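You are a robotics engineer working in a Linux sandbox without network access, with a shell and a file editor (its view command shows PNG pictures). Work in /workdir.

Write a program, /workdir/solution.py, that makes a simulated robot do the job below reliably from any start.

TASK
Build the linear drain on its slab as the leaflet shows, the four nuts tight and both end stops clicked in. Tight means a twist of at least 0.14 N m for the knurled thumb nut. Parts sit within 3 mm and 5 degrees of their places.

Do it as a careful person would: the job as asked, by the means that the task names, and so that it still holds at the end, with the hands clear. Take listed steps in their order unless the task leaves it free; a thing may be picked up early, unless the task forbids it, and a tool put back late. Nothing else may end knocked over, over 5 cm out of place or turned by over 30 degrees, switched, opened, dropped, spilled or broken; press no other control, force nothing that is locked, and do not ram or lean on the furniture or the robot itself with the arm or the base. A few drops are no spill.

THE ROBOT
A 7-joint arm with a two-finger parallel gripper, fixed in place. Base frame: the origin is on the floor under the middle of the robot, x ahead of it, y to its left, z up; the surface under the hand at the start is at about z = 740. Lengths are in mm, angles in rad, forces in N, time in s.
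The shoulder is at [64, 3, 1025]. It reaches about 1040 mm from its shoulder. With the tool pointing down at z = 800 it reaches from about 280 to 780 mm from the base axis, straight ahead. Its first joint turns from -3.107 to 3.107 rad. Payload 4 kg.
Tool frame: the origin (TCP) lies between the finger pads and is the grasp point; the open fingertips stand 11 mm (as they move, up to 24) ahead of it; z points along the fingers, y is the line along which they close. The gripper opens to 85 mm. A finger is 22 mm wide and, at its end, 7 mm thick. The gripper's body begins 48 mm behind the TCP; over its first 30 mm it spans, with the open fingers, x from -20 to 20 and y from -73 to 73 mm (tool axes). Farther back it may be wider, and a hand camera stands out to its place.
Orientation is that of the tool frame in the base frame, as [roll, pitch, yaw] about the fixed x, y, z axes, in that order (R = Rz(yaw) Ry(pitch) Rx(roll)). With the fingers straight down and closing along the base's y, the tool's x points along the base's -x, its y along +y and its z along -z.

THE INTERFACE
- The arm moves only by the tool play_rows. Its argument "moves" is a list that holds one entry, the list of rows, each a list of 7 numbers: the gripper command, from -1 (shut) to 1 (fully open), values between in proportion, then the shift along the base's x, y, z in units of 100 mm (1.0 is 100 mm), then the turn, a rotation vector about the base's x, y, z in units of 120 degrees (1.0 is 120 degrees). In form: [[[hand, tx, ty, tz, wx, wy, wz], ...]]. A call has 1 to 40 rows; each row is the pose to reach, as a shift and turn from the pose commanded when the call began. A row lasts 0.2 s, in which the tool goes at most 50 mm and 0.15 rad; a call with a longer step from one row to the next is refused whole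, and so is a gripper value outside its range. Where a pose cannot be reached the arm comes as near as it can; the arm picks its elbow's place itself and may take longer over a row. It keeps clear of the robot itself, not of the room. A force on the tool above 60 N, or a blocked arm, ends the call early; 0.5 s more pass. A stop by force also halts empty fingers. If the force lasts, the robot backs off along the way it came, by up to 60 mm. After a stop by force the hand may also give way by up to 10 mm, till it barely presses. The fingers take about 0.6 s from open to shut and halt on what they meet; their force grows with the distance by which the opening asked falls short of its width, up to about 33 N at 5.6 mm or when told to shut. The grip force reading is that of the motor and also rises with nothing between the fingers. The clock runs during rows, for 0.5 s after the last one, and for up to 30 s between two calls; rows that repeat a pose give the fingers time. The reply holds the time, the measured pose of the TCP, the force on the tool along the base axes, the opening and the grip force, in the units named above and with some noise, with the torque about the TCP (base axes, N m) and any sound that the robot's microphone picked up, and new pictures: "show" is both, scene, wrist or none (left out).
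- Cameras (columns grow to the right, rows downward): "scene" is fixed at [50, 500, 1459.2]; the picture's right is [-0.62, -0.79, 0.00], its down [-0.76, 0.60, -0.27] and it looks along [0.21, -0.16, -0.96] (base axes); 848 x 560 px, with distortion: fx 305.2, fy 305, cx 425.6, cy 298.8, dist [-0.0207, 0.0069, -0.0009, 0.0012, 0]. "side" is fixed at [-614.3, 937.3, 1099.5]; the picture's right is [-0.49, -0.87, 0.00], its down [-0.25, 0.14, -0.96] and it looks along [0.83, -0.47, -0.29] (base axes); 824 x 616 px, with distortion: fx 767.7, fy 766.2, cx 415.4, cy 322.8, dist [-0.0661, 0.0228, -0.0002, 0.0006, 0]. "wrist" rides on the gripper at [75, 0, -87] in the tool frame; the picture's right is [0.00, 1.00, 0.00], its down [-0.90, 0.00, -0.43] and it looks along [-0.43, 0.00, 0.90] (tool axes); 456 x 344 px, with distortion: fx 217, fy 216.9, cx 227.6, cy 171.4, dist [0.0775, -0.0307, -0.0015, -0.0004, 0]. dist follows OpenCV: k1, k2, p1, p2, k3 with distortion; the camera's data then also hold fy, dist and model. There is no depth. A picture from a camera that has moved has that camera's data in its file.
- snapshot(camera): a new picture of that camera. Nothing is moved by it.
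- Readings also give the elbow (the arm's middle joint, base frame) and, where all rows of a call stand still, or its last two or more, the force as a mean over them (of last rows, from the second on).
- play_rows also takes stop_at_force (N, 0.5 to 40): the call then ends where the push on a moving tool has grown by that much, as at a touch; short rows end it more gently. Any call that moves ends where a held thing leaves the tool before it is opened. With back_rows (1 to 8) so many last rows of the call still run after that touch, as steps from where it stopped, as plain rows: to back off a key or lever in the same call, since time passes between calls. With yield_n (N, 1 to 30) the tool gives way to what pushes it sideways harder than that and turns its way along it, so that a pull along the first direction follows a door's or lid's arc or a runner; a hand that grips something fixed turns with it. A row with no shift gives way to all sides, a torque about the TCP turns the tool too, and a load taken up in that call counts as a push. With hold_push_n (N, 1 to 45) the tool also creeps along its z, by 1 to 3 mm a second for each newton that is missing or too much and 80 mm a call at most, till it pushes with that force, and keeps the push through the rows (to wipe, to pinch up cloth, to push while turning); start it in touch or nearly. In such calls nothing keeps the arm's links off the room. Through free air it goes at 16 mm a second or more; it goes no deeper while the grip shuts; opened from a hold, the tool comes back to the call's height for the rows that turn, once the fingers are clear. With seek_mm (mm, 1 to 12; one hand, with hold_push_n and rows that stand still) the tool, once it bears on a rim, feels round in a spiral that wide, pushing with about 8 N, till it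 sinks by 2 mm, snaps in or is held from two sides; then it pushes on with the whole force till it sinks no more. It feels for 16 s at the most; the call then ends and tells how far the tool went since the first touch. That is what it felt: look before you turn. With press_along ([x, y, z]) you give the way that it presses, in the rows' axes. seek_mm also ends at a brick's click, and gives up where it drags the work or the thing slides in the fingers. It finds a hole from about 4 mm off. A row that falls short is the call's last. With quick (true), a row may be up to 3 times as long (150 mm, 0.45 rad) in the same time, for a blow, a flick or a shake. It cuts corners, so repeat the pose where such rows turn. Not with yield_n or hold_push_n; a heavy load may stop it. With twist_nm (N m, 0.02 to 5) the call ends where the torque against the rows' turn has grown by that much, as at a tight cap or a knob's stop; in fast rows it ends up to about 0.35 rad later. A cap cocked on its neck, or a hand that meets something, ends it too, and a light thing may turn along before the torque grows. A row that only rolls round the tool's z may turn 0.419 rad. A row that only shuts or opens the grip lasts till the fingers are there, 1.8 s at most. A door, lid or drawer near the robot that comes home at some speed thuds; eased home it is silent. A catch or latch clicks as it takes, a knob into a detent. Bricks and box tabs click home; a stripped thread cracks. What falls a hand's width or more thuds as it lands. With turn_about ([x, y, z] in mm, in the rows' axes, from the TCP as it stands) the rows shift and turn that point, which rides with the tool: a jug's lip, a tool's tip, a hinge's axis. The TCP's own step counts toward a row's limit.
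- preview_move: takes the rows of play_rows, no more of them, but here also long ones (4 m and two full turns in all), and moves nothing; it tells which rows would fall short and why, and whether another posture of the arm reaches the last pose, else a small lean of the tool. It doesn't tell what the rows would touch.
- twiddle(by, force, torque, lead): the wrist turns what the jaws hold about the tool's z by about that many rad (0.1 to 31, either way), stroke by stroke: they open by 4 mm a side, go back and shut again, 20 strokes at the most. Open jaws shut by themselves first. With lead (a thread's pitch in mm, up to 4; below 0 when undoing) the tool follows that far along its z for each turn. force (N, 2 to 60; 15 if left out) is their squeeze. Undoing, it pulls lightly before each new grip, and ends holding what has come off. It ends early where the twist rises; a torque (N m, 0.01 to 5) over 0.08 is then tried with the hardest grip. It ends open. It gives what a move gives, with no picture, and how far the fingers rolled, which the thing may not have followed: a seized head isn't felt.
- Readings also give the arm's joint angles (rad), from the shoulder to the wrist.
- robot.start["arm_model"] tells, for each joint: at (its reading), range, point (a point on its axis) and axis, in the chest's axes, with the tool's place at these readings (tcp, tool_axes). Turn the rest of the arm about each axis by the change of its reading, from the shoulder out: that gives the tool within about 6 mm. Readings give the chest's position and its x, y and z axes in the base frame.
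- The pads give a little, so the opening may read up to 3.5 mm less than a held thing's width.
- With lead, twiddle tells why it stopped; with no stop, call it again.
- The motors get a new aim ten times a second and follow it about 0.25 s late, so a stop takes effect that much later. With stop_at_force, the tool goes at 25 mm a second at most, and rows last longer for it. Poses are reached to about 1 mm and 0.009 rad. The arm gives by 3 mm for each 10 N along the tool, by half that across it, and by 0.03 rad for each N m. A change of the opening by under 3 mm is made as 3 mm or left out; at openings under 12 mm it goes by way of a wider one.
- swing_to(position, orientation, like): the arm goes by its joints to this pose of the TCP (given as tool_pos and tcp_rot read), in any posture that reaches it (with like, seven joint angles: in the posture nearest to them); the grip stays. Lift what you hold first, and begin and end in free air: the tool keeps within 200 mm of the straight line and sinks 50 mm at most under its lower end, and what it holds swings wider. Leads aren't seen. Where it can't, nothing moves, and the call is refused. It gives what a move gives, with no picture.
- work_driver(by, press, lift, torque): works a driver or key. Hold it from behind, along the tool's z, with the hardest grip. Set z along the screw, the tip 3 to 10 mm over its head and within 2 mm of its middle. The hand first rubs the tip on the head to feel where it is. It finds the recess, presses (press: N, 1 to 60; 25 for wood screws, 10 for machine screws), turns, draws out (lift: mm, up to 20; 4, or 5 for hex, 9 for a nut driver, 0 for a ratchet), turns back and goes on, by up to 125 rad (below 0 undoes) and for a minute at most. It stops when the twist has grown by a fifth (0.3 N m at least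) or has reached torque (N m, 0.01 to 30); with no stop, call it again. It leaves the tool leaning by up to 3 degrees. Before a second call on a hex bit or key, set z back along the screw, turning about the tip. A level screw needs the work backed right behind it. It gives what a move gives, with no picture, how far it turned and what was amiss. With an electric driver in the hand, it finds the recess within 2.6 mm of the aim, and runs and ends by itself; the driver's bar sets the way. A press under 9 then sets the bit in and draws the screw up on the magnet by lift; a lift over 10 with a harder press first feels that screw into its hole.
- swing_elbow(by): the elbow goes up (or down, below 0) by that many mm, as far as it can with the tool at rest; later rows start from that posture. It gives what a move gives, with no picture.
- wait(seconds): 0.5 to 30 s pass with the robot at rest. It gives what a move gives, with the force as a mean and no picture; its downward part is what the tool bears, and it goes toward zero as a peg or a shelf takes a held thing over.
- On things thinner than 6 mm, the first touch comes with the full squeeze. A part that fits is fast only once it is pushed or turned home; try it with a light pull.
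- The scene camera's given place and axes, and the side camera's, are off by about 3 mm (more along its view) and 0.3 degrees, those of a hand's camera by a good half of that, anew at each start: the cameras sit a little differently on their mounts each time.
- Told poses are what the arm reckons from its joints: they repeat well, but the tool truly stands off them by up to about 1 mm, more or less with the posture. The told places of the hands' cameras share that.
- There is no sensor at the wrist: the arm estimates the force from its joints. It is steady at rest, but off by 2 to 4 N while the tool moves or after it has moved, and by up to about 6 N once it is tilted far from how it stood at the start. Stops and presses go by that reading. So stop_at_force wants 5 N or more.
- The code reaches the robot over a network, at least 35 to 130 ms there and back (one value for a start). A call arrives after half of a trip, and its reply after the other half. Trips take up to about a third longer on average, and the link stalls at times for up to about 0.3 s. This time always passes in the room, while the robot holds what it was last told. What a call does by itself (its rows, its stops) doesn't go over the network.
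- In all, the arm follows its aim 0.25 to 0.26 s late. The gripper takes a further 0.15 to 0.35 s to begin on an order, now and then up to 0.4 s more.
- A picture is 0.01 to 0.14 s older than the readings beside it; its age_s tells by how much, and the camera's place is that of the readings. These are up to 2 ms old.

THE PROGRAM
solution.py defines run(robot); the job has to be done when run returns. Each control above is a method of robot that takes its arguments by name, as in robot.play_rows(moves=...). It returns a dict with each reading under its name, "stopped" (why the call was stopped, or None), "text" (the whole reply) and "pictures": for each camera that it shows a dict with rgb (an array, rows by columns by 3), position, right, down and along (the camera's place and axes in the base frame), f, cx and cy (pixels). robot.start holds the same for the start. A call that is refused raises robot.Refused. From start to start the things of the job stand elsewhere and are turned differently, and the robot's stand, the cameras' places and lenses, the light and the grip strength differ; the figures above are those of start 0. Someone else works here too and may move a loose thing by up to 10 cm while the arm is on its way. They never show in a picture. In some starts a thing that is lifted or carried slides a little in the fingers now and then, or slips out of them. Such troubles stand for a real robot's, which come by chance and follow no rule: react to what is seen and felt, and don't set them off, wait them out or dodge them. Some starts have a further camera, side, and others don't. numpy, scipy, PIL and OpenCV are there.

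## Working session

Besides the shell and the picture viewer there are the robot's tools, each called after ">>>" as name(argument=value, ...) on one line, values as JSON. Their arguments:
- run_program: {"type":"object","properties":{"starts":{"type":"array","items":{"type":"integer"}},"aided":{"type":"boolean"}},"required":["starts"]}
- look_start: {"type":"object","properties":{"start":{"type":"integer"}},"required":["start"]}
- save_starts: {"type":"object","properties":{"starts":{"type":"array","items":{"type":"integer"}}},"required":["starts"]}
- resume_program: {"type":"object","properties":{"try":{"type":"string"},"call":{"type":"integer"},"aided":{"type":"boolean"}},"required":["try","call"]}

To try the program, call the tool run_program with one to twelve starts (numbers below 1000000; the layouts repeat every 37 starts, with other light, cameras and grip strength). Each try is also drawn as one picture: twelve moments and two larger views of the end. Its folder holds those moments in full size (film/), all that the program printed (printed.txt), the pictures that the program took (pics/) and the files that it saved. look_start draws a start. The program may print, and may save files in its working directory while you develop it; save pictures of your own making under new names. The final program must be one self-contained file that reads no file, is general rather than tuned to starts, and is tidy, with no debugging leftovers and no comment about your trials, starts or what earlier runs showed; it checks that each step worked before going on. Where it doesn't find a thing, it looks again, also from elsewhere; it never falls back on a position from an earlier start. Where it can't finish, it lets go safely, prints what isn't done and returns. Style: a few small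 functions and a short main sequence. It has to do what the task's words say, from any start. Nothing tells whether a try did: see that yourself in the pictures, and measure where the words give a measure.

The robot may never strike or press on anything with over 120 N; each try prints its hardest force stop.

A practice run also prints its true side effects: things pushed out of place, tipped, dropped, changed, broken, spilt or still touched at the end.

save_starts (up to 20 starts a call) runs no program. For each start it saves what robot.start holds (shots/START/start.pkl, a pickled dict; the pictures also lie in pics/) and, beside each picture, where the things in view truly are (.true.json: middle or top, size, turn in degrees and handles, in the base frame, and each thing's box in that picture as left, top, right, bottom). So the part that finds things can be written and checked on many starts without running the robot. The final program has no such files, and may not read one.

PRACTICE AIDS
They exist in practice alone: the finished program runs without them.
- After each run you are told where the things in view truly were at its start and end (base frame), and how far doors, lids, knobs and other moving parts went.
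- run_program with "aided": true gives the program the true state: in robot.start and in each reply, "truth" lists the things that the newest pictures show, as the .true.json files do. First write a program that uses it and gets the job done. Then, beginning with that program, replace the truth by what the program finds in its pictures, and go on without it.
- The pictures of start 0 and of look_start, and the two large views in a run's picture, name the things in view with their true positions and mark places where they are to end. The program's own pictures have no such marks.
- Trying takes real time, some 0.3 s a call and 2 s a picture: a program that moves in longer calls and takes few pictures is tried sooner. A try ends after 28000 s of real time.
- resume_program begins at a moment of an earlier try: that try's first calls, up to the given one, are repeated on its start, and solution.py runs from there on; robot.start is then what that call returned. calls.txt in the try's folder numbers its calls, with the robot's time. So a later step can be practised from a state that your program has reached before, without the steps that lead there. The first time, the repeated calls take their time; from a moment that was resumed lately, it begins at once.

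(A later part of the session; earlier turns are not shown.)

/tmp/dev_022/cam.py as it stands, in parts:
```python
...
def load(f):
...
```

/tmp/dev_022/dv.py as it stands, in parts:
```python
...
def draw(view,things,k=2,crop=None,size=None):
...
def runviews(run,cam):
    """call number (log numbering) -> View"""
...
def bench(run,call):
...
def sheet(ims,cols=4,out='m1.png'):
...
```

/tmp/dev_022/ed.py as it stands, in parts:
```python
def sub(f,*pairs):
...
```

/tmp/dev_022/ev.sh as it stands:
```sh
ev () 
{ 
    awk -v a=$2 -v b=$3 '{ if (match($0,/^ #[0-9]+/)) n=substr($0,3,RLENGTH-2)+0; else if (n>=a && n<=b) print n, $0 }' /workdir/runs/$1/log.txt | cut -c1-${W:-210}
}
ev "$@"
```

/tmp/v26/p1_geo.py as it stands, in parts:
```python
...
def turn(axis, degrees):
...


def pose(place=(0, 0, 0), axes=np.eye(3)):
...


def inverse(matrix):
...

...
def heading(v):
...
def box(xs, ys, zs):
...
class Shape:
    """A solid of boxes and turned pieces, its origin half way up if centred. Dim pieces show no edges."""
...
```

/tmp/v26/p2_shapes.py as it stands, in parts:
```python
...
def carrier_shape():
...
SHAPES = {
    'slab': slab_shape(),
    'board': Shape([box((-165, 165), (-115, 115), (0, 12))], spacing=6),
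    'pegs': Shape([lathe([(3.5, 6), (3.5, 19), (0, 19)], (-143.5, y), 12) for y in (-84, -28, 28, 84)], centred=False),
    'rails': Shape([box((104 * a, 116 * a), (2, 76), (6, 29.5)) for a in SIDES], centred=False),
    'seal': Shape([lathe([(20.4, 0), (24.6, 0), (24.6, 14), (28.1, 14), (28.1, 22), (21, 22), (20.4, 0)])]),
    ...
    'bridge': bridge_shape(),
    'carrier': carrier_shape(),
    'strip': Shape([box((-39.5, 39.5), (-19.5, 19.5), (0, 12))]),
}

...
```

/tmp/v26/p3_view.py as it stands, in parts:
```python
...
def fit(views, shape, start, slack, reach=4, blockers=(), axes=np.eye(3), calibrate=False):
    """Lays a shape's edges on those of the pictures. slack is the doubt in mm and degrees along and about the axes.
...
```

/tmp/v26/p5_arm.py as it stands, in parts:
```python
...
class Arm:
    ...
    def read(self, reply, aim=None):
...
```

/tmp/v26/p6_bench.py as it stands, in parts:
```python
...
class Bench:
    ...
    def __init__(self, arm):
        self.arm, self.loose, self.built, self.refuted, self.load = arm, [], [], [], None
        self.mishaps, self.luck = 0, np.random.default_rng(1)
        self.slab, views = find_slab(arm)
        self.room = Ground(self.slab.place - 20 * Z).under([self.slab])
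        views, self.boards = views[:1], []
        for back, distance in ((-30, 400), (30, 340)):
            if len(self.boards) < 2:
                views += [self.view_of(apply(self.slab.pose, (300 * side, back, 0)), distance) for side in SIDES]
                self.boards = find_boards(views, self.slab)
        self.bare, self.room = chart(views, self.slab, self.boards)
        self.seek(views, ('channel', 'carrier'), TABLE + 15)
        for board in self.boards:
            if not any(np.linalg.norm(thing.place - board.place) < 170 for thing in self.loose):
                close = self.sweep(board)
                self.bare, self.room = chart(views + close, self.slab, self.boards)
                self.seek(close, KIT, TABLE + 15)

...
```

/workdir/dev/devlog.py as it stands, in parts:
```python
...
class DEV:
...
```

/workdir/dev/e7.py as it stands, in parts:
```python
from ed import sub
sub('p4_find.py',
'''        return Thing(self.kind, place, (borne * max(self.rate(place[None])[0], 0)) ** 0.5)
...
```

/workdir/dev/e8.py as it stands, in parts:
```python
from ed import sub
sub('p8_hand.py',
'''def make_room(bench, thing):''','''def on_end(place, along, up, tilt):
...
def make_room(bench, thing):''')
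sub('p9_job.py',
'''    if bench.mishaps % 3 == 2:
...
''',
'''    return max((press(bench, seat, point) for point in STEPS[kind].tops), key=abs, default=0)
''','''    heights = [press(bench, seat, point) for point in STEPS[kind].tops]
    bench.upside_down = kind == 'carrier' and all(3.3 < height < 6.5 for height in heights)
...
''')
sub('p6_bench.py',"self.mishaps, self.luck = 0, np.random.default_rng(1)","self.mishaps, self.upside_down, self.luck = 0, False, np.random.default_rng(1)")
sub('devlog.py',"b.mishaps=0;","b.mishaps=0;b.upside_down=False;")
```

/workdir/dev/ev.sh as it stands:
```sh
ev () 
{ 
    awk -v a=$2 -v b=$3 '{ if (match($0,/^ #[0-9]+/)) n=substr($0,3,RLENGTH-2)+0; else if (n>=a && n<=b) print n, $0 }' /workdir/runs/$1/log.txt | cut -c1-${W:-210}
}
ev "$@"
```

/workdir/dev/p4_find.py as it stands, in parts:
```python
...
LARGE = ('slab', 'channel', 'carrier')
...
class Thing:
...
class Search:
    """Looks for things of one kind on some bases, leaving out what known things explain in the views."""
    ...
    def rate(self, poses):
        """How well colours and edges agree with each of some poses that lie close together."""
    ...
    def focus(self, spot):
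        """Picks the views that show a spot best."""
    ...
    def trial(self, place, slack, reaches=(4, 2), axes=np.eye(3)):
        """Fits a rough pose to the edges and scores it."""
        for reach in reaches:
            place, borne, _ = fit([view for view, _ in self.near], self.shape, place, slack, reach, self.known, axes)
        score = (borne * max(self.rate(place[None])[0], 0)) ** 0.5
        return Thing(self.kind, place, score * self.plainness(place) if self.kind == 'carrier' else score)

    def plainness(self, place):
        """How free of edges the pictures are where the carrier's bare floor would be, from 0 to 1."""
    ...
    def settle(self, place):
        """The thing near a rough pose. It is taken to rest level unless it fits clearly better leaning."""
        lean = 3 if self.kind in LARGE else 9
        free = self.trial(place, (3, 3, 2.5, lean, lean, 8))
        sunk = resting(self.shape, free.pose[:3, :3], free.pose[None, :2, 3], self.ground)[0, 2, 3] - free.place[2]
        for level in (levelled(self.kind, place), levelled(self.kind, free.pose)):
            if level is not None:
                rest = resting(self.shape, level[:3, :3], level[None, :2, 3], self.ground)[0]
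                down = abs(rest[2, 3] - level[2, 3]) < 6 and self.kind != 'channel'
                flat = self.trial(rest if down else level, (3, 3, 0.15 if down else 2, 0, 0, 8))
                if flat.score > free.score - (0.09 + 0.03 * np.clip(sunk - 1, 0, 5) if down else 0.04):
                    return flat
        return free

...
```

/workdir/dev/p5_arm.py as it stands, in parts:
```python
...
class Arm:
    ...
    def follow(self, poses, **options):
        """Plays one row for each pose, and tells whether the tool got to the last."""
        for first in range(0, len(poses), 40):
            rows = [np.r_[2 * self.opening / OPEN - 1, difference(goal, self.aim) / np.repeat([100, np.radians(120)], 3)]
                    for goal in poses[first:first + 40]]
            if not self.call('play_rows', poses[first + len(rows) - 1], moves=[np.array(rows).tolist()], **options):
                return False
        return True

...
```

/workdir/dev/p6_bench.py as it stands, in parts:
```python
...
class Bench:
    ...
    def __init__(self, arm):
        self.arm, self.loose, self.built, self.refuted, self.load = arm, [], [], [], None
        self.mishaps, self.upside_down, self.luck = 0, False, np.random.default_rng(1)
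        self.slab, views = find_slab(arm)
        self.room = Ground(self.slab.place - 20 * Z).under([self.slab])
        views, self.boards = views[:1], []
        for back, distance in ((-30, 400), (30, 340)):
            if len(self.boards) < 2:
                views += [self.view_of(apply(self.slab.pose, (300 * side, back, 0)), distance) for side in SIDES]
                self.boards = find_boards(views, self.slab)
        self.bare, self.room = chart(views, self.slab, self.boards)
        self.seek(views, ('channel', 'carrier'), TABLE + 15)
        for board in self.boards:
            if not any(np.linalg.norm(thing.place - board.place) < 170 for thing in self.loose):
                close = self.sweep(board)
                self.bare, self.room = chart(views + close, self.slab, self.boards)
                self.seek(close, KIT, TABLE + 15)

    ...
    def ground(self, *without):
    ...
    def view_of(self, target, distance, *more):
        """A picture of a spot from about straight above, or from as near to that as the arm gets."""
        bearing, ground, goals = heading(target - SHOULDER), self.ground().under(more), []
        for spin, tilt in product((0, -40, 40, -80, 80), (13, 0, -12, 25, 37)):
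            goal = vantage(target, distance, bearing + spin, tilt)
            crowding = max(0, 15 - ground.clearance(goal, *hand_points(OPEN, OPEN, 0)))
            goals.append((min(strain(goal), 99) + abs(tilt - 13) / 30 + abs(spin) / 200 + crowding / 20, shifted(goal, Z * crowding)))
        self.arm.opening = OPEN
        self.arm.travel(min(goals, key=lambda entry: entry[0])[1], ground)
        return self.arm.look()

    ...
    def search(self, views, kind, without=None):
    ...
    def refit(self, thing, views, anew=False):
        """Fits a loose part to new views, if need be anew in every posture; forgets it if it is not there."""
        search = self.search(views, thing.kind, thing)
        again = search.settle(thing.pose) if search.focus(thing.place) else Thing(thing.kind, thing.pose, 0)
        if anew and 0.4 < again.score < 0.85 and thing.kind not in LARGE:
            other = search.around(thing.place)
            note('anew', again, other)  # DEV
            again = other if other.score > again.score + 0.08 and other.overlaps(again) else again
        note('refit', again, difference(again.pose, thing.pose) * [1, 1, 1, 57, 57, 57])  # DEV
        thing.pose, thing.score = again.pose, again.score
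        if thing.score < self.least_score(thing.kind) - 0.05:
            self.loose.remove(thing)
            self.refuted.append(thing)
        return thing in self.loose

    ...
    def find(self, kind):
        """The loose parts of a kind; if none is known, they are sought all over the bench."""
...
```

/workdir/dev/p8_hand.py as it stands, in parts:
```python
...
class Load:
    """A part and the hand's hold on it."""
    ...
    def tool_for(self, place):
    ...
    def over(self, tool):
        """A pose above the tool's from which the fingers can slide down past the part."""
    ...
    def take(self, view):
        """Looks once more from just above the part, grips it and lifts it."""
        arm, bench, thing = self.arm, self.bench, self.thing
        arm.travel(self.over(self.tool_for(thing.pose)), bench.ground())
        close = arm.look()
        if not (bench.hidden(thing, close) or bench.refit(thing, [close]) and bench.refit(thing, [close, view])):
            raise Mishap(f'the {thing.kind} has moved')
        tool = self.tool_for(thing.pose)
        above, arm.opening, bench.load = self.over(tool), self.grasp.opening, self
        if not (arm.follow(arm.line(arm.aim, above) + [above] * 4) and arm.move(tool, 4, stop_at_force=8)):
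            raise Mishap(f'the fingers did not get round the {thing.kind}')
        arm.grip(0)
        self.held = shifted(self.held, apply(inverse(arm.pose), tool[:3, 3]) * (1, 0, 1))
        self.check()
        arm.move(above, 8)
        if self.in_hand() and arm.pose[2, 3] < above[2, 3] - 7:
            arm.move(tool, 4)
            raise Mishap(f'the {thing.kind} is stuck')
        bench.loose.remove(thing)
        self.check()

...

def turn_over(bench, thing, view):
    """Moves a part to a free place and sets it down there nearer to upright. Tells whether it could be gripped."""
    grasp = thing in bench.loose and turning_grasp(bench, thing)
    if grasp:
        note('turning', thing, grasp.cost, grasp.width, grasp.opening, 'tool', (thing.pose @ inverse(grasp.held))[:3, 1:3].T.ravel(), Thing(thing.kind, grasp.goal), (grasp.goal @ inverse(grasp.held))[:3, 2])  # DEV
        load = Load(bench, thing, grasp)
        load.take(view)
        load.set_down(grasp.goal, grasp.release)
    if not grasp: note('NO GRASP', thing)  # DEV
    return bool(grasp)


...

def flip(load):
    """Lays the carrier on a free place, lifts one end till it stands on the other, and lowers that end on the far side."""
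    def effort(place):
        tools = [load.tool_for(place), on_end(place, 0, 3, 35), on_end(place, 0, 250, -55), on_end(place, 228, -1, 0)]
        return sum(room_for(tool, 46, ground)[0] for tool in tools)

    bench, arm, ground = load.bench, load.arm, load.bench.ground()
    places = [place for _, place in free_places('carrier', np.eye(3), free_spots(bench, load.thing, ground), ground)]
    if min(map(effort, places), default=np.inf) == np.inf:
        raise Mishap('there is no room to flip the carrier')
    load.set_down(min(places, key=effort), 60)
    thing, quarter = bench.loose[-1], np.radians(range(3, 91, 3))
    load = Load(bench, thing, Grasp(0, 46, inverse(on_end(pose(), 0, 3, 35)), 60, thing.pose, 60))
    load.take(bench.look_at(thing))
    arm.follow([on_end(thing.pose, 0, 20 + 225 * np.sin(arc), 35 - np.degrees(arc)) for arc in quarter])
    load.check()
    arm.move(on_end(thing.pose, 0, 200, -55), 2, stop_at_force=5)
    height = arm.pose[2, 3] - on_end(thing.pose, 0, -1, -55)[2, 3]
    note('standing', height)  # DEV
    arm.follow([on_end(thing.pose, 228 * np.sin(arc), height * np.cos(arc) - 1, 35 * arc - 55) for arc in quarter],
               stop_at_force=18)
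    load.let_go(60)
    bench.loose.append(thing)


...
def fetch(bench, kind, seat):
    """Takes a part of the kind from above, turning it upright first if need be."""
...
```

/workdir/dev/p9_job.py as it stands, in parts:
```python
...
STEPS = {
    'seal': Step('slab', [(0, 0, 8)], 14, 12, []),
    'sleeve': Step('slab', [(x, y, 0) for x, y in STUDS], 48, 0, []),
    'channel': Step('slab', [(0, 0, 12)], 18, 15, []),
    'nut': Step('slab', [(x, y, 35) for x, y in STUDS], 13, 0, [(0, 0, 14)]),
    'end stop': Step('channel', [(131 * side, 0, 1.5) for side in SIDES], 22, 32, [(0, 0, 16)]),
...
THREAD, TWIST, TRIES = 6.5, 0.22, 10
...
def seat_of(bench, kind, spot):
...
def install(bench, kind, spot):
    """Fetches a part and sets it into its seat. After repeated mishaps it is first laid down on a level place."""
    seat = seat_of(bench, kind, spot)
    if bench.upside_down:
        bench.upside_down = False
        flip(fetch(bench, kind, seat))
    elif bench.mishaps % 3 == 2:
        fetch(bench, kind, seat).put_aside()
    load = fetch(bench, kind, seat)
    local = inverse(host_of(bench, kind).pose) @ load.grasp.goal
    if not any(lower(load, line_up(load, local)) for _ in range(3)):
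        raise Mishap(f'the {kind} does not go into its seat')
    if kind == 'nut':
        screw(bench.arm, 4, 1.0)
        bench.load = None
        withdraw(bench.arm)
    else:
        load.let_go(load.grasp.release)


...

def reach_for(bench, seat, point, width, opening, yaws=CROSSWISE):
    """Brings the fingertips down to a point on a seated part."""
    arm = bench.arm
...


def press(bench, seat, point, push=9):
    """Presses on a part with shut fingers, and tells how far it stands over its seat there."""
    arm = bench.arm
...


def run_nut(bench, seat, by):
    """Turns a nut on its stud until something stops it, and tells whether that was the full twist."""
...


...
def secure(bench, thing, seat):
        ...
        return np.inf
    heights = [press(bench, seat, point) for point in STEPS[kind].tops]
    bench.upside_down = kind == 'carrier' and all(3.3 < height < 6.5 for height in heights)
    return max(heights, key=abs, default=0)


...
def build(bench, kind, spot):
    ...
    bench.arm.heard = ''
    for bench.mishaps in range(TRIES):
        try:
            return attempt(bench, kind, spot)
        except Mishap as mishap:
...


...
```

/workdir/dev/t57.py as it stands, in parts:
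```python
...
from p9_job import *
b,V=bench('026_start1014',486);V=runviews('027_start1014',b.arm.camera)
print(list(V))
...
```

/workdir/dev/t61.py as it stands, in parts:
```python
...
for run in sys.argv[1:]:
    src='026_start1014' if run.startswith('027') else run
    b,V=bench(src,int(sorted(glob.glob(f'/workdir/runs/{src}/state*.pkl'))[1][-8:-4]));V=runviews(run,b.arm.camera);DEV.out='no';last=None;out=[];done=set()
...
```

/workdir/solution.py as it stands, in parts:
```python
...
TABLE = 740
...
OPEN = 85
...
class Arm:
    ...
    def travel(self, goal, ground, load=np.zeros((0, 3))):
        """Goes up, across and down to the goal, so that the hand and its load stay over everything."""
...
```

```bash
cd /workdir/dev; cat > t62.py <<'E'
from dv import *
from p9_job import *
OUT=Shape([box((-125,125),(-23,23),(8.9,9))],[box((-125,125),(-23,23),(0,8.9))],4,shiny=True);DET=SHAPES['carrier']
for run in sys.argv[1:]:
    b,V=bench(run,int(sorted(glob.glob(f'/workdir/runs/{run}/state*.pkl'))[-1][-8:-4]));DEV.out='no';last=[];P=None;o=''
    L=open(f'/workdir/runs/{run}/log.txt').read().split('\n');st='';seat=seat_of(b,'carrier',np.array(STEPS['carrier'].spots[0]))
    for l in L:
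        if l.startswith(' #') and "'show'" in l: last.append(int(l.split()[0][1:]))
        m=re.match(r'(building) <carrier \[(.*?)\] z\[(.*?)\] x([-\d.]+) s([\d.]+)',l)
        if m and not st: P=pose(np.array(m.group(2).split(),float),turn(Z,float(m.group(4))));st='b';k=len(last)
        if st=='b' and len(last)==k+1:
            st='c';R=[]
            for sh in (DET,OUT):
                Q=P;sc=[]
                for vs in ([V[last[-2]]],[V[last[-1]]],[V[last[-1]],V[last[-2]]]):
                    s=Search(vs,'carrier',b.bare,[b.slab]);s.shape=sh;s.focus(Q[:3,3]);t=s.settle(Q);Q=t.pose;sc.append(t.score)
                R.append((Q,sc))
            d=inverse(R[0][0])@R[1][0];o+=f'{np.array(R[0][1])} {np.array(R[1][1])} d {d[:3,3]} {heading(d[:3,0]):.2f}'
        if l.startswith('inspected carrier') and float(l.split()[-1])>.7 and st=='c':
            st='d';o+=' | seat'
            for sh in (DET,OUT):
                s=Search([V[last[-1]]],'carrier',b.bare,[b.slab,*b.built[:17]]);s.shape=sh;s.focus(seat[:3,3]);t=s.trial(seat,(1.5,1.5,.2,0,0,1.5));o+=f' {(inverse(seat)@t.pose)[:2,3]} {t.score:.2f}'
    print(run[9:],o)
E
python3 t62.py 026_start{133,30,135,136,137,138,139,141,142} 024_start{123,124,125,126,127,128,129,130,131,132,134}
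```

```text
133 [0.87 0.79 0.87] [1.04 0.88 1.02] d [-0.47 -0.17  0.07] 0.14 | seat [-0.03  0.2 ] 0.77 [ 0.12 -0.03] 0.98
30 [0.93 0.83 0.94] [1.   1.09 0.93] d [-0.23 -0.48  0.19] -0.07 | seat [0.9  0.56] 0.94 [0.58 0.21] 0.91
135 [0.85 1.02 0.84] [0.99 1.05 0.94] d [-0.63  0.12  0.1 ] 0.29 | seat [ 0.02 -0.59] 0.95 [-0.1  -0.75] 0.97
136 [0.93 0.97 0.88] [0.93 1.02 1.12] d [-2.62  0.46 -3.72] -0.12 | seat [1.44 0.61] 0.98 [0.61 0.17] 0.84
137 [0.76 0.93 0.76] [1.04 1.02 0.95] d [ 0.07 -0.26  0.22] -0.11 | seat [-0.23  0.69] 0.88 [-0.43  0.55] 1.01
138 [1.02 0.87 0.99] [0.98 0.85 1.  ] d [-0.45  0.17  0.07] -0.13 | seat [-0.44 -0.4 ] 1.01 [-0.49 -0.98] 0.83
139 [0.89 1.01 0.92] [0.95 1.06 0.89] d [-0.61 -0.53  0.27] -0.02 | seat [ 0.36 -0.73] 0.96 [ 0.19 -1.07] 0.93
141 [0.99 1.04 0.98] [0.92 1.07 1.13] d [-2.57  0.17 -4.44] 0.02 | seat [1.84 0.81] 1.01 [1.5  0.44] 0.90
142 [0.94 0.86 0.94] [0.91 0.94 0.99] d [-0.53  0.03  0.05] 0.03 | seat [1.36 0.51] 1.01 [0.28 0.29] 0.85
123 [0.95 0.99 0.94] [0.94 1.05 0.91] d [-0.5  -0.18  0.38] 0.00 | seat [-0.17 -0.49] 0.99 [-0.55 -0.94] 0.89
124 [0.73 0.94 0.78] [1.01 1.07 0.93] d [-0.1  -0.44  0.25] -0.20 | seat [0.69 0.43] 0.88 [0.7  0.21] 0.99
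125 [0.88 1.03 0.89] [1.   1.01 0.96] d [-0.64  0.04  0.06] -0.01 | seat [0.62 0.77] 0.98 [0.48 0.77] 0.99
126 [0.77 0.94 0.8 ] [1.02 0.98 1.  ] d [ 0.01 -0.1   0.12] 0.01 | seat [-0.14  0.49] 0.87 [-0.    0.38] 1.01
127 [0.81 0.94 0.79] [1.05 0.88 1.  ] d [ 0.3  -0.08  0.08] 0.12 | seat [-0.31  0.37] 0.90 [-0.34  0.41] 0.95
128 [0.86 1.02 0.84] [0.95 1.04 0.9 ] d [-0.59  0.07  0.01] 0.13 | seat [ 0.2  -1.07] 0.98 [ 0.11 -0.92] 0.94
129 [0.9  0.78 0.86] [0.98 1.03 0.95] d [-0.56  0.2  -0.03] -0.11 | seat [0.99 0.49] 0.83 [1.28 0.53] 0.94
130 [0.94 0.86 0.93] [1.01 1.09 0.93] d [-0.19  0.47  0.22] 0.26 | seat [-0.58 -0.47] 0.98 [-0.81 -0.8 ] 0.94
131 [0.96 0.94 1.03] [0.95 0.95 1.01] d [-0.04  0.72  0.57] 0.22 | seat [ 0.78 -0.25] 1.01 [ 0.4  -0.66] 0.90
132 [0.81 0.69 0.79] [1.03 1.05 0.95] d [-0.31  0.21  0.14] 0.37 | seat [0.1  0.68] 0.93 [-0.15  0.62] 0.98
134 [0.81 0.79 0.84] [0.91 1.1  1.13] d [-1.95  0.05 -3.8 ] -0.01 | seat [-0.37 -1.12] 0.91 [-0.35 -1.5 ] 0.89
```

```bash
cd /workdir/dev; cat > e9.py <<'E'
from ed import sub
sub('p2_shapes.py',"""    'carrier': carrier_shape(),
""","""    'carrier': carrier_shape(),
    'plate': Shape([box((-125, 125), (-23, 23), (8.9, 9))], [box((-125, 125), (-23, 23), (0, 8.9))], 4, shiny=True),
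""")
sub('p4_find.py',
'''        """Fits a rough pose to the edges and scores it."""
        for reach in reaches:
            place, borne, _ = fit([view for view, _ in self.near], self.shape, place, slack, reach, self.known, axes)
        score = (borne * max(self.rate(place[None])[0], 0)) ** 0.5
        return Thing(self.kind, place, score * self.plainness(place) if self.kind == 'carrier' else score)
''','''        """Fits a rough pose to the edges and scores it. The carrier may show no rim, like a plain plate."""
        views = [view for view, _ in self.near]
        for reach in reaches:
            place, borne, _ = fit(views, self.shape, place, slack, reach, self.known, axes)
        if self.kind == 'carrier':
            outline = fit(views, SHAPES['plate'], place, slack, 2, self.known, axes)[1]
            borne = max(borne, 0.85 * outline) * self.plainness(place) ** 2
        return Thing(self.kind, place, (borne * max(self.rate(place[None])[0], 0)) ** 0.5)
''')
sub('p6_bench.py',"and thing.kind not in LARGE:","and thing.kind != 'channel':")
E
python3 e9.py; python3 build.py; cat > t63.py <<'E'
from dv import *
from p9_job import *
b,V=bench('026_start1014',486);V=runviews('027_start1014',b.arm.camera)
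b.loose=[t for t in b.loose if t.kind!='carrier'];DEV.out='no'
for k in (503,529,583,621,585,807):
    t=Thing('carrier',pose((69.6,555.5,757.8),turn(Z,105)));b.loose.append(t);b.refit(t,[V[k]],k not in(585,807));print(k,t);b.loose=[t for t in b.loose if t.kind!='carrier']
t=Thing('carrier',pose((54.3,601.3,757.8),turn(Z,105)));b.loose.append(t);b.refit(t,[V[921]],True);print(t);b.loose=[t for t in b.loose if t.kind!='carrier'];b.refuted=[]
for vs in ([503],[593,595],range(505,529,2)):
    t0=time.time();print(b.search([V[k] for k in vs],'carrier').find(1,np.array([100,550,760.]),400),time.time()-t0)
E
python3 t63.py
```

```text
1627 lines
503 <carrier [ 54.6 600.5 757.8] z[ 0. -0.  1.] x105.3 s0.87>
529 <carrier [ 53.9 601.4 757.8] z[ 0. -0.  1.] x105.0 s0.80>
583 <carrier [ 54.7 600.6 757.8] z[ 0. -0.  1.] x105.3 s0.81>
621 <carrier [ 67.4 554.2 757.8] z[0. 0. 1.] x105.2 s0.76>
585 <carrier [ 67.2 554.8 757.8] z[0. 0. 1.] x105.7 s0.71>
807 <carrier [ 69.8 555.2 757.8] z[ 0. -0.  1.] x104.9 s0.80>
<carrier [ 57.6 602.4 757.8] z[-0.  0.  1.] x105.6 s0.50>
[<carrier [ 54.6 600.5 757.8] z[ 0. -0.  1.] x105.3 s0.87>] 0.8095862865447998
[<carrier [ 54.1 601.8 759.3] z[-0.27 -0.07  0.96] x105.3 s0.97>] 2.889059543609619
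[<carrier [ 53.8 600.1 757.7] z[0. 0. 1.] x105.2 s0.92>] 2.9742727279663086
```

```bash
cd /workdir/dev; ./lg.sh 027_start1014 489 503 all | grep -v '^found' | cut -c1-260;  W=150 bash ev.sh 027_start1014 905 925 | grep -v found;  W=150 bash ev.sh 027_start1014 1095 1140 | grep -v found; cat > t57.py <<'E'
from dv import *
from p9_job import *
b,V=bench('026_start1014',486);V=runviews('027_start1014',b.arm.camera)
C=SHAPES['carrier']
sheet([draw(V[490],[(C,pose((157.3,550.4,757.8),turn(Z,72.1)))],1.2),draw(V[492],[(C,pose((157.3,550.4,757.8),turn(Z,72.1)))],1.2),draw(V[503],[(C,pose((54.6,600.5,757.8),turn(Z,105.3)))],1.2)]+[draw(V[k],[],1.2) for k in (1101,1107,1113)],3)
E
python3 t57.py
```

```text
 #489 t1868.3 [148.2 498.7 897.4] F [-0.7 -0.1 -1.8] w 84.8 g 0.0  
 #490 {'show': 'wrist'} t1869.2 [148.2 498.7 897.3] F [-0.8 -0.1 -1.7] w 84.8 g 0.1  
refit <carrier [157.3 550.4 757.8] z[0. -0. 1.] x72.1 s0.71> [-0.95 -1.6 -0.18 0. 0. -0.02]
turning <carrier [157.3 550.4 757.8] z[0. -0. 1.] x72.1 s0.71> 3.57 46 60 tool [0.95 -0.31 -0. -0. 0. -1.] <carrier [69.2 554.5 757.8] z[-0. -0. 1.] x105.1 s1.00> [0. 0. -1.]
 #491 t1872.9 [178.9 618.9 791.7] F [-1.6 -0.7 -0.3] w 84.8 g 0.0 
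 #492 {'show': 'wrist'} t1873.7 [179. 618.8 791.9] F [-1.5 -0.6 -0.3] w 84.8 g 0.1  
refit <carrier [158.5 550.5 758.] z[-0. 0. 1.] x72.2 s0.65> [1.23 0.11 0.24 -0. -0. 0.12]
refit <carrier [158.3 551.2 760.5] z[-0.19 0.06 0.98] x72.1 s0.78> [-0.23 0.63 2.52 -3.56 -10.89 -0.15]
 #493 t1876.1 [173.2 622.3 797.7] F [-0.7 1.3 -1.1] w 60.1 g 0.0  
 #494 {'stop_at_force': 8} t1878.0 [177.2 620.6 778.4] F [-0.8 0.7 -0.2] w 60.1 g 0.0 
 #495 t1879.9 [176.7 621. 779.6] F [-2.1 1. 1.2] w 46.0 g 30.4  
 #496 t1881.3 [173. 622.3 797.6] F [-1.3 0.3 -2.7] w 46.0 g 31.3 
 #497 t1884.0 [50.5 624.1 787.3] F [-0.4 -0.5 -2.6] w 46.0 g 30.8 
 #498 {'show': 'wrist'} t1884.9 [50.5 624.1 787.4] F [-0.5 -0.5 -2.5] w 46.0 g 30.6  
 #499 {'stop_at_force': 6} t1886.8 [50.7 624.2 777.7] F [-0.3 -0.4 -1.2] w 46.0 g 29.9 
 #500 t1888.4 [50.6 623.6 777.4] F [-0.6 -0.2 -0.4] w 60.5 g 0.1  
 #501 t1890.1 [50.2 623.7 807.5] F [-1.1 -0.2 -0.8] w 60.5 g 0.0 
 #502 t1893.2 [68.4 499.7 897.4] F [-1.7 -0.4 -1.5] w 85.3 g 0.1  
 #503 {'show': 'wrist'} t1894.0 [68.4 499.7 897.2] F [-1.7 -0.6 -1.4] w 85.3 g 0.1  
refit <carrier [69.6 555.5 757.8] z[0. 0. 1.] x104.9 s0.51> [0.38 0.98 -0.04 -0.12 0.13 -0.2]
NO GRASP <carrier [69.6 555.5 757.8] z[0. 0. 1.] x104.9 s0.51>
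907 refit <carrier [70.5 555.3 757.8] z[-0. 0. 1.] x105.2 s0.52> [0.25 0.66 0.2 -0. -0. -0.2]
907 building <carrier [70.5 555.3 757.8] z[-0. 0. 1.] x105.2 s0.52> 0.97 60 60 105.24 135.23
909 refit <carrier [70.1 555.2 754.1] z[0. -0. 1.] x105.4 s0.59> [-0.35 -0.09 -3.66 0.04 0.07 0.2]
909 refit <carrier [70.6 555.4 757.8] z[-0. 0. 1.] x105.3 s0.50> [0.44 0.12 3.64 -0.04 -0.07 -0.14]
921 refit <carrier [54.3 601.3 757.8] z[0. 0. 1.] x105.1 s0.51> [0.69 0.23 -0.04 -0.12 0.13 -0.01]
921 building <carrier [54.3 601.3 757.8] z[0. 0. 1.] x105.1 s0.51> 1.03 60 60 105.08 135.23
923 refit <carrier [54.7 601.4 757.8] z[-0. -0. 1.] x105.3 s0.43> [0.4 0.11 0.03 0. -0. 0.19]
923 MISHAP the carrier has moved
925 relocated [0.16 -0.08 0.09 0. -0. 0.08] 0.87
1099 refit <carrier [53.9 601.3 757.8] z[0. -0. 1.] x104.8 s0.51> [-0.38 1.18 0.11 0. 0. -0.63]
1099 building <carrier [53.9 601.3 757.8] z[0. -0. 1.] x104.8 s0.51> 1.29 60 60 104.84 135.23
1101 refit <carrier [54. 601.3 753.6] z[0. -0. 1.] x105.3 s0.60> [0.04 0.03 -4.14 0.18 0.06 0.51]
1101 refit <carrier [53.8 601.2 757.7] z[-0. 0. 1.] x104.8 s0.49> [-0.12 -0.06 4.1 -0.18 -0.06 -0.57]
1107 host [0.73 0.33 0. -0.03] 0.55 388.13
1109 lowered [-0.18 0.25 6.29]
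1110 sought [-2.38 -0.15 5.59]
1113 host [-0.07 -0. 0.02 -0.05] 0.53 428.13
1115 lowered [-0.3 -0.34 7.27]
1116 sought [-2.3 -1.74 6.47]
1119 host [0.04 -0.05 0.02 0.03] 0.54 416.13
1121 lowered [0.06 0.2 5.75]
1122 sought [-1.34 -2.5 6.15]
1123 MISHAP the carrier does not go into its seat
```

View /workdir/dev/m1.png

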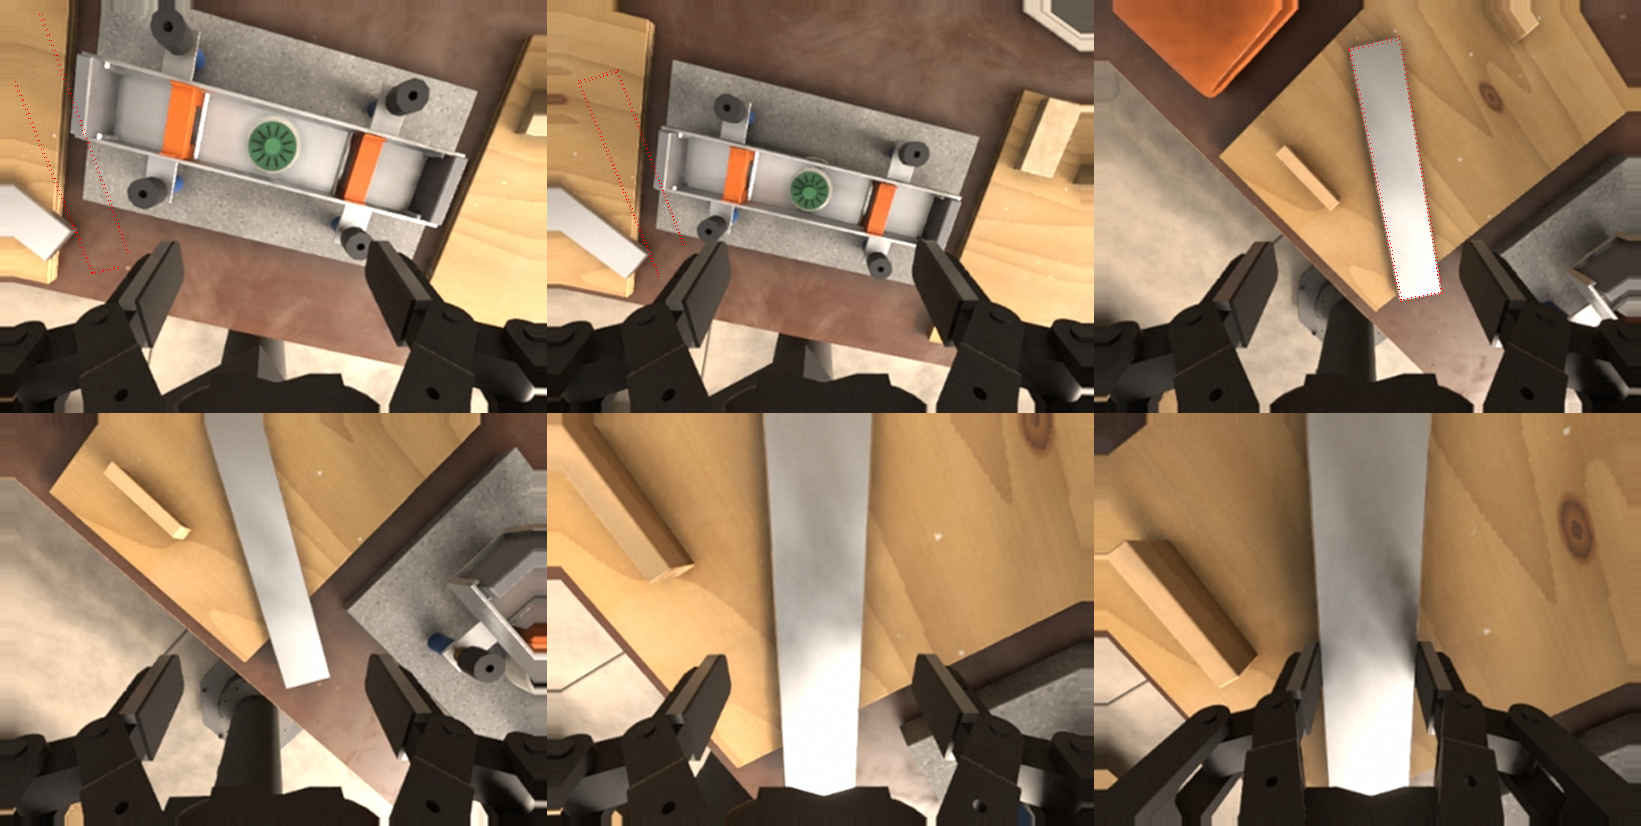

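```bash
cd /workdir/dev; cat > e10.py <<'E'
from ed import sub
import re
s=open('p9_job.py').read()
i,j=s.index('def reach_for('),s.index('def run_nut(')
block=s[i:j];open('p9_job.py','w').write(s[:i]+s[j:])
block=block.replace('seat, point','place, point').replace('(seat @','(place @').replace('on a seated part','on a part').replace('how far it stands over its seat there','how much higher it stands there than its pose has it')
sub('p8_hand.py','def turn_over(',block+'def turn_over(',
'''def flip(load):''','''def face_down(bench, carrier):
    """Whether a carrier that lies level on the bench is felt to have its bottom up."""
    level = carrier.pose[2, 2] > 0.999 and carrier.place[2] < TABLE + 30
    return level and press(bench, carrier.pose, STEPS_FLOOR) > 2.6


def flip(load):'''.replace('STEPS_FLOOR','-0.2 * Z'),
'''            load = Load(bench, thing, grasp)
            load.take(view)
            return load
        if not turn_over(''','''            load, wrong_way = Load(bench, thing, grasp), kind == 'carrier' and bench.mishaps and face_down(bench, thing)
            load.take(view)
            if not wrong_way:
                return load
            flip(load)
        elif not turn_over(''',
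'''        arm.travel(self.over(self.tool_for(thing.pose)), bench.ground())
''','''        arm.opening = OPEN
        arm.travel(self.over(self.tool_for(thing.pose)), bench.ground())
''')
sub('p9_job.py','''    if bench.upside_down:
        bench.upside_down = False
        flip(fetch(bench, kind, seat))
    elif bench.mishaps % 3 == 2:
''','''    if bench.mishaps % 3 == 2:
''','''    heights = [press(bench, seat, point) for point in STEPS[kind].tops]
    bench.upside_down = kind == 'carrier' and all(3.3 < height < 6.5 for height in heights)
    return max(heights, key=abs, default=0)
''','''    return max((press(bench, seat, point) for point in STEPS[kind].tops), key=abs, default=0)
''')
sub('p6_bench.py',"self.mishaps, self.upside_down, self.luck = 0, False, np.random.default_rng(1)","self.mishaps, self.luck = 0, np.random.default_rng(1)")
E
python3 e10.py; python3 build.py; printf "026_start1014 486 494\n026_start140 472\n026_start138 458\n026_start17 595\n" > resume.txt
python3 - <<'E'
from ed import sub
sub('/workdir/dev/p9_job.py',"    for bench.mishaps in range(TRIES):\n","    for bench.mishaps in range(TRIES):\n        if kind == 'carrier' and dev_force(): bench.mishaps = max(bench.mishaps, 1)  # DEV\n")
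open('/workdir/dev/devlog.py','a').write("def dev_force():\n    return os.path.exists('/workdir/dev/force')\n")
E
printf "026_start1014 486 497\n026_start140 472\n026_start138 458\n026_start17 595\n" > resume.txt; touch force; python3 build.py; head -12 /workdir/solution.py | grep -n devlog
```

```text
1631 lines
1632 lines
12:import sys; sys.path.insert(0, '/workdir/dev'); from devlog import *  # DEV
```

>>> resume_program(try="026_start1014", call=497)

```text
start 1014: the program ran to its end; ended at 2352 s after 195 calls; force stops 0; side effects: none; picture: runs/028_start1014/film.png
truly, at the start (base frame, mm): outlet seal middle [470.0, 251.0, 763.0], turned -45.0 degrees; height sleeve middle [384.0, 177.0, 768.0], turned -45.0 degrees; height sleeve middle [424.0, 138.0, 768.0], turned -45.0 degrees; height sleeve middle [554.0, 139.0, 768.0], turned 124.0 degrees; height sleeve middle [507.0, 11.0, 756.0], turned -32.0 degrees; drain channel middle [46.0, 678.0, 779.0], turned 45.0 degrees; support bridge middle [593.0, 228.0, 766.0], turned -45.0 degrees; support bridge middle [342.0, 220.0, 748.0], turned -100.0 degrees; odour trap middle [523.0, 198.0, 765.0], turned -45.0 degrees; hair sieve middle [622.0, 176.0, 767.0], turned 116.0 degrees; tile carrier middle [131.0, 594.0, 756.0], turned 45.0 degrees; stone strip middle [576.0, 357.0, 758.0], turned 45.0 degrees; stone strip middle [629.0, 304.0, 758.0], turned 45.0 degrees; stone strip middle [696.0, 204.0, 757.0], turned -63.0 degrees; knurled thumb nut middle [418.0, 211.0, 766.0], turned -45.0 degrees; knurled thumb nut middle [457.0, 172.0, 766.0], turned -45.0 degrees
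truly, at the end (base frame, mm): height sleeve middle [426.0, 432.0, 776.0], turned -26.0 degrees; height sleeve middle [345.0, 351.0, 776.0], turned -15.0 degrees; height sleeve middle [305.0, 552.0, 776.0], turned 169.0 degrees; height sleeve middle [226.0, 472.0, 776.0], turned 52.0 degrees; drain channel middle [325.0, 453.0, 795.0], turned 135.0 degrees; support bridge middle [374.0, 404.0, 809.0], turned -45.0 degrees; support bridge middle [275.0, 503.0, 809.0], turned 135.0 degrees; odour trap middle [326.0, 453.0, 790.0], turned -25.0 degrees; hair sieve middle [325.0, 453.0, 803.0], turned 163.0 degrees; tile carrier middle [325.0, 454.0, 823.0], turned -45.0 degrees; stone strip middle [267.0, 512.0, 829.0], turned 135.0 degrees; stone strip middle [383.0, 396.0, 829.0], turned 135.0 degrees; stone strip middle [327.0, 452.0, 829.0], turned 135.0 degrees; knurled thumb nut middle [306.0, 553.0, 809.0], turned -36.0 degrees; knurled thumb nut middle [426.0, 432.0, 809.0], turned -50.0 degrees; knurled thumb nut middle [345.0, 352.0, 809.0], turned -43.0 degrees
The drain is built.
```

```bash
cd /workdir/dev; rm force; W=130 bash ev.sh 028_start1014 486 620 | grep -v found | grep -v relocated | head -48; n=$(grep -n '^standing' /workdir/runs/028_start1014/log.txt | head -1 | cut -d: -f1); sed -n "$((n-7)),$((n+4))p" /workdir/runs/028_start1014/log.txt | sed 's/play_rows//; s/ q \[[^]]*\]//' | cut -c1-170
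```

```text
490 refit <carrier [130. 594. 757.8] z[0. 0. 1.] x46.2 s0.06> [-1.09 -0.77 0.12 -0. 0. 1.]
490 NO GRASP <carrier [130. 594. 757.8] z[0. 0. 1.] x46.2 s0.06>
492 refit <carrier [157.2 550.3 757.7] z[0. -0. 1.] x72.1 s0.94> [-1.07 -1.12 -0.2 0. 0. -0.05]
492 turning <carrier [157.2 550.3 757.7] z[0. -0. 1.] x72.1 s0.94> 4.08 46 60 tool [0.95 -0.31 -0. -0. 0. -1.] <carrier [69.2 554.
494 refit <carrier [158.6 550.6 758.] z[-0. 0. 1.] x72.2 s0.83> [1.4 0.33 0.23 -0. -0. 0.1]
494 refit <carrier [158.4 551.1 760.7] z[-0.19 0.06 0.98] x72.0 s0.95> [-0.28 0.5 2.72 -3.55 -11.17 -0.18]
505 anew <carrier [69.4 555.7 757.8] z[0. 0. 1.] x104.8 s0.80> <carrier [69.4 555.7 757.8] z[0. -0. 1.] x104.8 s0.80>
505 refit <carrier [69.4 555.7 757.8] z[0. 0. 1.] x104.8 s0.80> [0.19 1.25 -0.04 -0.12 0.13 -0.32]
505 building <carrier [69.4 555.7 757.8] z[0. 0. 1.] x104.8 s0.80> 0.47 60 60 104.77 135.23
508 pressed 4.48
509 short [-0.3 -0.15 5.35]
511 refit <carrier [69.3 555.7 753.7] z[0. -0.01 1.] x105.2 s0.86> [-0.15 -0.01 -4.09 0.32 0.26 0.47]
511 refit <carrier [70. 552.9 753.2] z[-0.01 -0.01 1.] x105.2 s0.96> [0.76 -2.81 -0.53 0.29 -0.64 -0.05]
514 short [0.08 -0.8 -4.17]
515 short [0.02 0.83 4.61]
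522 anew <carrier [566.7 154.1 757.8] z[0. 0. 1.] x105.2 s0.78> <carrier [566.7 154.1 757.8] z[0. -0. 1.] x105.2 s0.78>
522 refit <carrier [566.7 154.1 757.8] z[0. 0. 1.] x105.2 s0.78> [-0.96 3.31 -0.13 -0.12 0.13 0.1]
524 refit <carrier [567.2 152.5 757.9] z[-0. -0. 1.] x105.0 s0.65> [0.46 -1.63 0.11 0. -0. -0.19]
524 refit <carrier [567.1 152.5 758.] z[0. 0. 1.] x105.1 s0.71> [-0.08 0. 0.01 -0. 0. 0.13]
530 standing 216.25
535 anew <carrier [567.3 153.4 757.9] z[-0. -0. 1.] x105.5 s0.84> <carrier [568.7 148.3 757.8] z[0. 0. 1.] x105.5 s0.91>
535 refit <carrier [567.3 153.4 757.9] z[-0. -0. 1.] x105.5 s0.84> [0.17 0.87 -0.1 0. -0. 0.31]
535 building <carrier [567.3 153.4 757.9] z[-0. -0. 1.] x105.5 s0.84> 0.76 60 60 -74.55 135.21
538 pressed -0.49
539 short [-0.39 0.16 5.66]
541 refit <carrier [567.6 153.4 757.9] z[0. 0. 1.] x105.1 s0.74> [0.29 0.08 0.01 -0. 0. -0.34]
541 refit <carrier [567.3 153.3 757.7] z[-0. -0. 1.] x105.4 s0.83> [-0.27 -0.16 -0.16 0. -0. 0.27]
548 host [0.05 0.01 0.02 -0.03] 0.51 302.50
550 lowered [0.01 0.48 5.15]
551 sought [4.31 -3.72 3.45]
555 inspected carrier [1.26 1.29 0.2 -2.24] 0.91
555 heard 
558 pressed 0.89
559 short [0.11 0.38 4.35]
562 pressed 2.70
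563 short [-0.15 -0.1 5.1]
563 MISHAP the carrier is not fast in its seat
567 anew <carrier [327.8 455.3 823.9] z[0. 0. 1.] x-47.1 s0.77> <carrier [327.8 455.3 824.5] z[0. -0. 1.] x132.9 s0.77>
567 refit <carrier [327.8 455.3 823.9] z[0. 0. 1.] x-47.1 s0.77> [0.15 0.06 -0.28 -0.12 0.13 0.02]
567 building <carrier [327.8 455.3 823.9] z[0. 0. 1.] x-47.1 s0.77> 0.60 60 60 -47.06 135.18
569 refit <carrier [328. 455.5 822.5] z[-0. -0. 1.] x-46.9 s0.79> [0.2 0.19 -1.38 0. -0. 0.16]
569 refit <carrier [328.1 455.4 823.9] z[-0.09 -0.09 0.99] x-46.9 s0.84> [0.17 -0.06 1.37 5.2 -5.28 -0.06]
575 host [0.17 -0.1 -0.04 -0.08] 0.63 439.67
577 lowered [-0.24 0.08 -0.25]
581 inspected carrier [1.03 -0.73 -0.56 0.02] 0.97
581 heard 
584 pressed 0.23
585 short [0.14 0.66 5.17]
refit <carrier [567.1 152.5 758.] z[0. 0. 1.] x105.1 s0.71> [-0.08 0. 0.01 -0. 0. 0.13]
 #525  t1946.0 [598. 37.1 793.2] F [-1.9 -0.9 -1.8] w 60.50 g 0.10 mean force: [-1.96, -0.89, -1.76] 
 #526  {'stop_at_force': 8} t1947.7 [598.3 37.1 778.1] F [-0.8 -0.5 -1.5] w 60.50 g 0.00 
 #527  t1949.3 [598.3 36.7 777.9] F [-3.1 0. -0.8] w 45.60 g 30.70 mean force: [-2.65, -0.33, -0.98] 
 #528  t1950.6 [598.1 36.5 793.2] F [-1.9 -0.6 -3.5] w 45.60 g 30.70 
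 #529  t1957.3 [591. 65.1 1014.9] F [0.9 -1.6 -1.4] w 45.60 g 31.20 
 #530  {'stop_at_force': 5} t1961.5 [590.6 65.1 985.3] F [0.8 -2.2 0.1] w 45.60 g 30.60 stopped in row 18: the force on the tool changed by as much as was asked STOP
standing 216.25
 #531  {'stop_at_force': 18} t1975.5 [535.7 268.4 778.2] F [-0.4 0.1 -0.3] w 45.60 g 30.70 
 #532  t1977.2 [535.6 268.1 778.2] F [-0.3 -0.1 -0.6] w 60.50 g 0.10 mean force: [-0.38, -0.1, -0.73] 
 #533  t1978.9 [535.8 268.6 808.2] F [0.1 -0.4 -2.1] w 60.50 g 0.10 
 #534  t1983.6 [515.5 136.5 898.] F [-1.5 0.5 -1.4] w 85.30 g 0.10 mean force: [-1.38, 0.53, -1.36] 
```

```bash
cd /workdir/dev; python3 - <<'E'
from ed import sub
sub('p4_find.py',"0.09 + 0.03 * np.clip(sunk - 1, 0, 5)","0.09 + 0.06 * np.clip(sunk - 1, 0, 5)")
sub('p6_bench.py','''        if anew and 0.4 < again.score < 0.85 and thing.kind != 'channel':
''','''        good, gain = {'carrier': (np.inf, 0.02), 'channel': (0, 0)}.get(thing.kind, (0.85, 0.08))
        if anew and 0.4 < again.score < good:
''',"other.score > again.score + 0.08 and","other.score > again.score + gain and")
sub('p9_job.py',"        if kind == 'carrier' and dev_force(): bench.mishaps = max(bench.mishaps, 1)  # DEV\n","")
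E
W=120 bash ev.sh 026_start135 545 600 | grep -v 'found\|refit\|anew' | head -30;  W=120 bash ev.sh 026_start136 405 470 | grep -v 'found\|refit\|anew' | head -34
```

```text
547 inspected strip [0.76 -1.03 -0.06 0.71] 0.94
547 heard 
550 pressed 0.78
551 STATE 551 built 19 loose 1 cpu 153
553 building <strip [709.6 278.2 757.6] z[-0. 0. 1.] x44.0 s1.00> 0.52 53 53 44.01 135.01
561 held strip [1.12 -0.06 -1.99 0.98] 0.55 [-0.35 -0.15 -1.27 -5.73] 0.66
561 host [0.35 0.34 0.06 -0.16] 0.62 316.00
563 lowered [0.32 0.29 4.08]
564 sought [-0.88 0.49 4.08]
565 short [2.88 4.11 5.52]
567 held strip [0.68 -0.11 -1.58 0.04] 0.62 [1.01 0.02 -2.81 -0.65] 0.74
567 host [0.05 0.05 -0.02 -0.03] 0.57 372.00
569 lowered [0.05 0.1 5.71]
570 sought [2.95 -1.2 5.71]
571 short [-2.25 3. 5.49]
573 held strip [-0.18 0.05 0.43 0.66] 0.54 [0.66 -0.11 -0.85 -6.76] 0.65
573 host [0.23 0.23 -0.01 -0.02] 0.59 328.00
575 lowered [-0.37 0.32 5.21]
576 sought [2.03 0.62 4.91]
577 short [-0.93 2.58 5.59]
577 MISHAP the strip does not go into its seat
580 held strip [-0.08 0.05 0.75 1.78] 0.61 [-2.58 0.09 2.95 -8.84] 0.75
585 relocated [-0.04 -0.33 0.03 0. 0. -0.03] 0.85
587 building <strip [490.9 260.2 757.6] z[0. -0. 1.] x30.0 s1.04> 0.17 53 53 30.01 135.03
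595 held strip [0.78 -0.11 -0.12 1.58] 0.62 [0.31 -0.28 1.06 1.2] 0.66
595 host [0.32 0.32 -0.01 -0.27] 0.58 336.29
597 lowered [-0.16 0.7 1.22]
405 pressed 0.12
406 STATE 406 built 17 loose 3 cpu 85
408 building <strip [736.5 339.3 757.8] z[-0. -0. 1.] x44.9 s1.11> 1.20 53 53 44.94 134.88
416 held strip [0.64 -0.08 -2.33 1.19] 0.47 [-1.54 0.17 -0.65 1.54] 0.56
416 host [0.29 0.29 0.11 -0.] 0.61 408.00
418 lowered [0.14 -0.28 6.42]
419 sought [-1.76 0.92 3.42]
422 held strip [0.51 -0.19 -1.35 1.09] 0.60 [-1.89 -0.01 -2.78 -8.32] 0.64
422 host [0.47 0.47 0.05 0.05] 0.58 408.00
424 lowered [0.41 -0.58 9.02]
425 sought [-1.99 -2.98 6.62]
428 held strip [0.38 0.01 -0.54 0.48] 0.66 [-1.92 0.03 0.55 2.07] 0.63
428 host [-0.83 -0.83 0.07 -0.02] 0.58 384.00
430 lowered [-0.12 0.2 6.25]
431 sought [-1.32 1.8 5.15]
432 MISHAP the strip does not go into its seat
435 held strip [0.51 0.04 0.35 1.79] 0.64 [-0.01 0.1 -4.79 -9.54] 0.65
440 relocated [0.41 0.09 -0.02 0. 0. 0.03] 0.88
442 building <strip [778.7 259.9 757.8] z[0. -0. 1.] x70.1 s1.10> 2.56 53 53 70.10 134.88
450 held strip [0.87 0.06 -1.54 0.92] 0.60 [-1.68 0.34 1.33 -0.5] 0.69
450 host [0.23 0.23 0.09 -0.04] 0.61 408.00
452 lowered [0.06 0.03 6.15]
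453 sought [-4.34 0.63 2.45]
455 short [1.45 3.9 5.9]
457 inspected strip [-0.97 1.55 0.13 0.17] 0.85
457 heard 
465 inspected strip [0.21 0.85 -0.07 0.58] 1.06
468 pressed 0.39
469 STATE 469 built 18 loose 2 cpu 89
```

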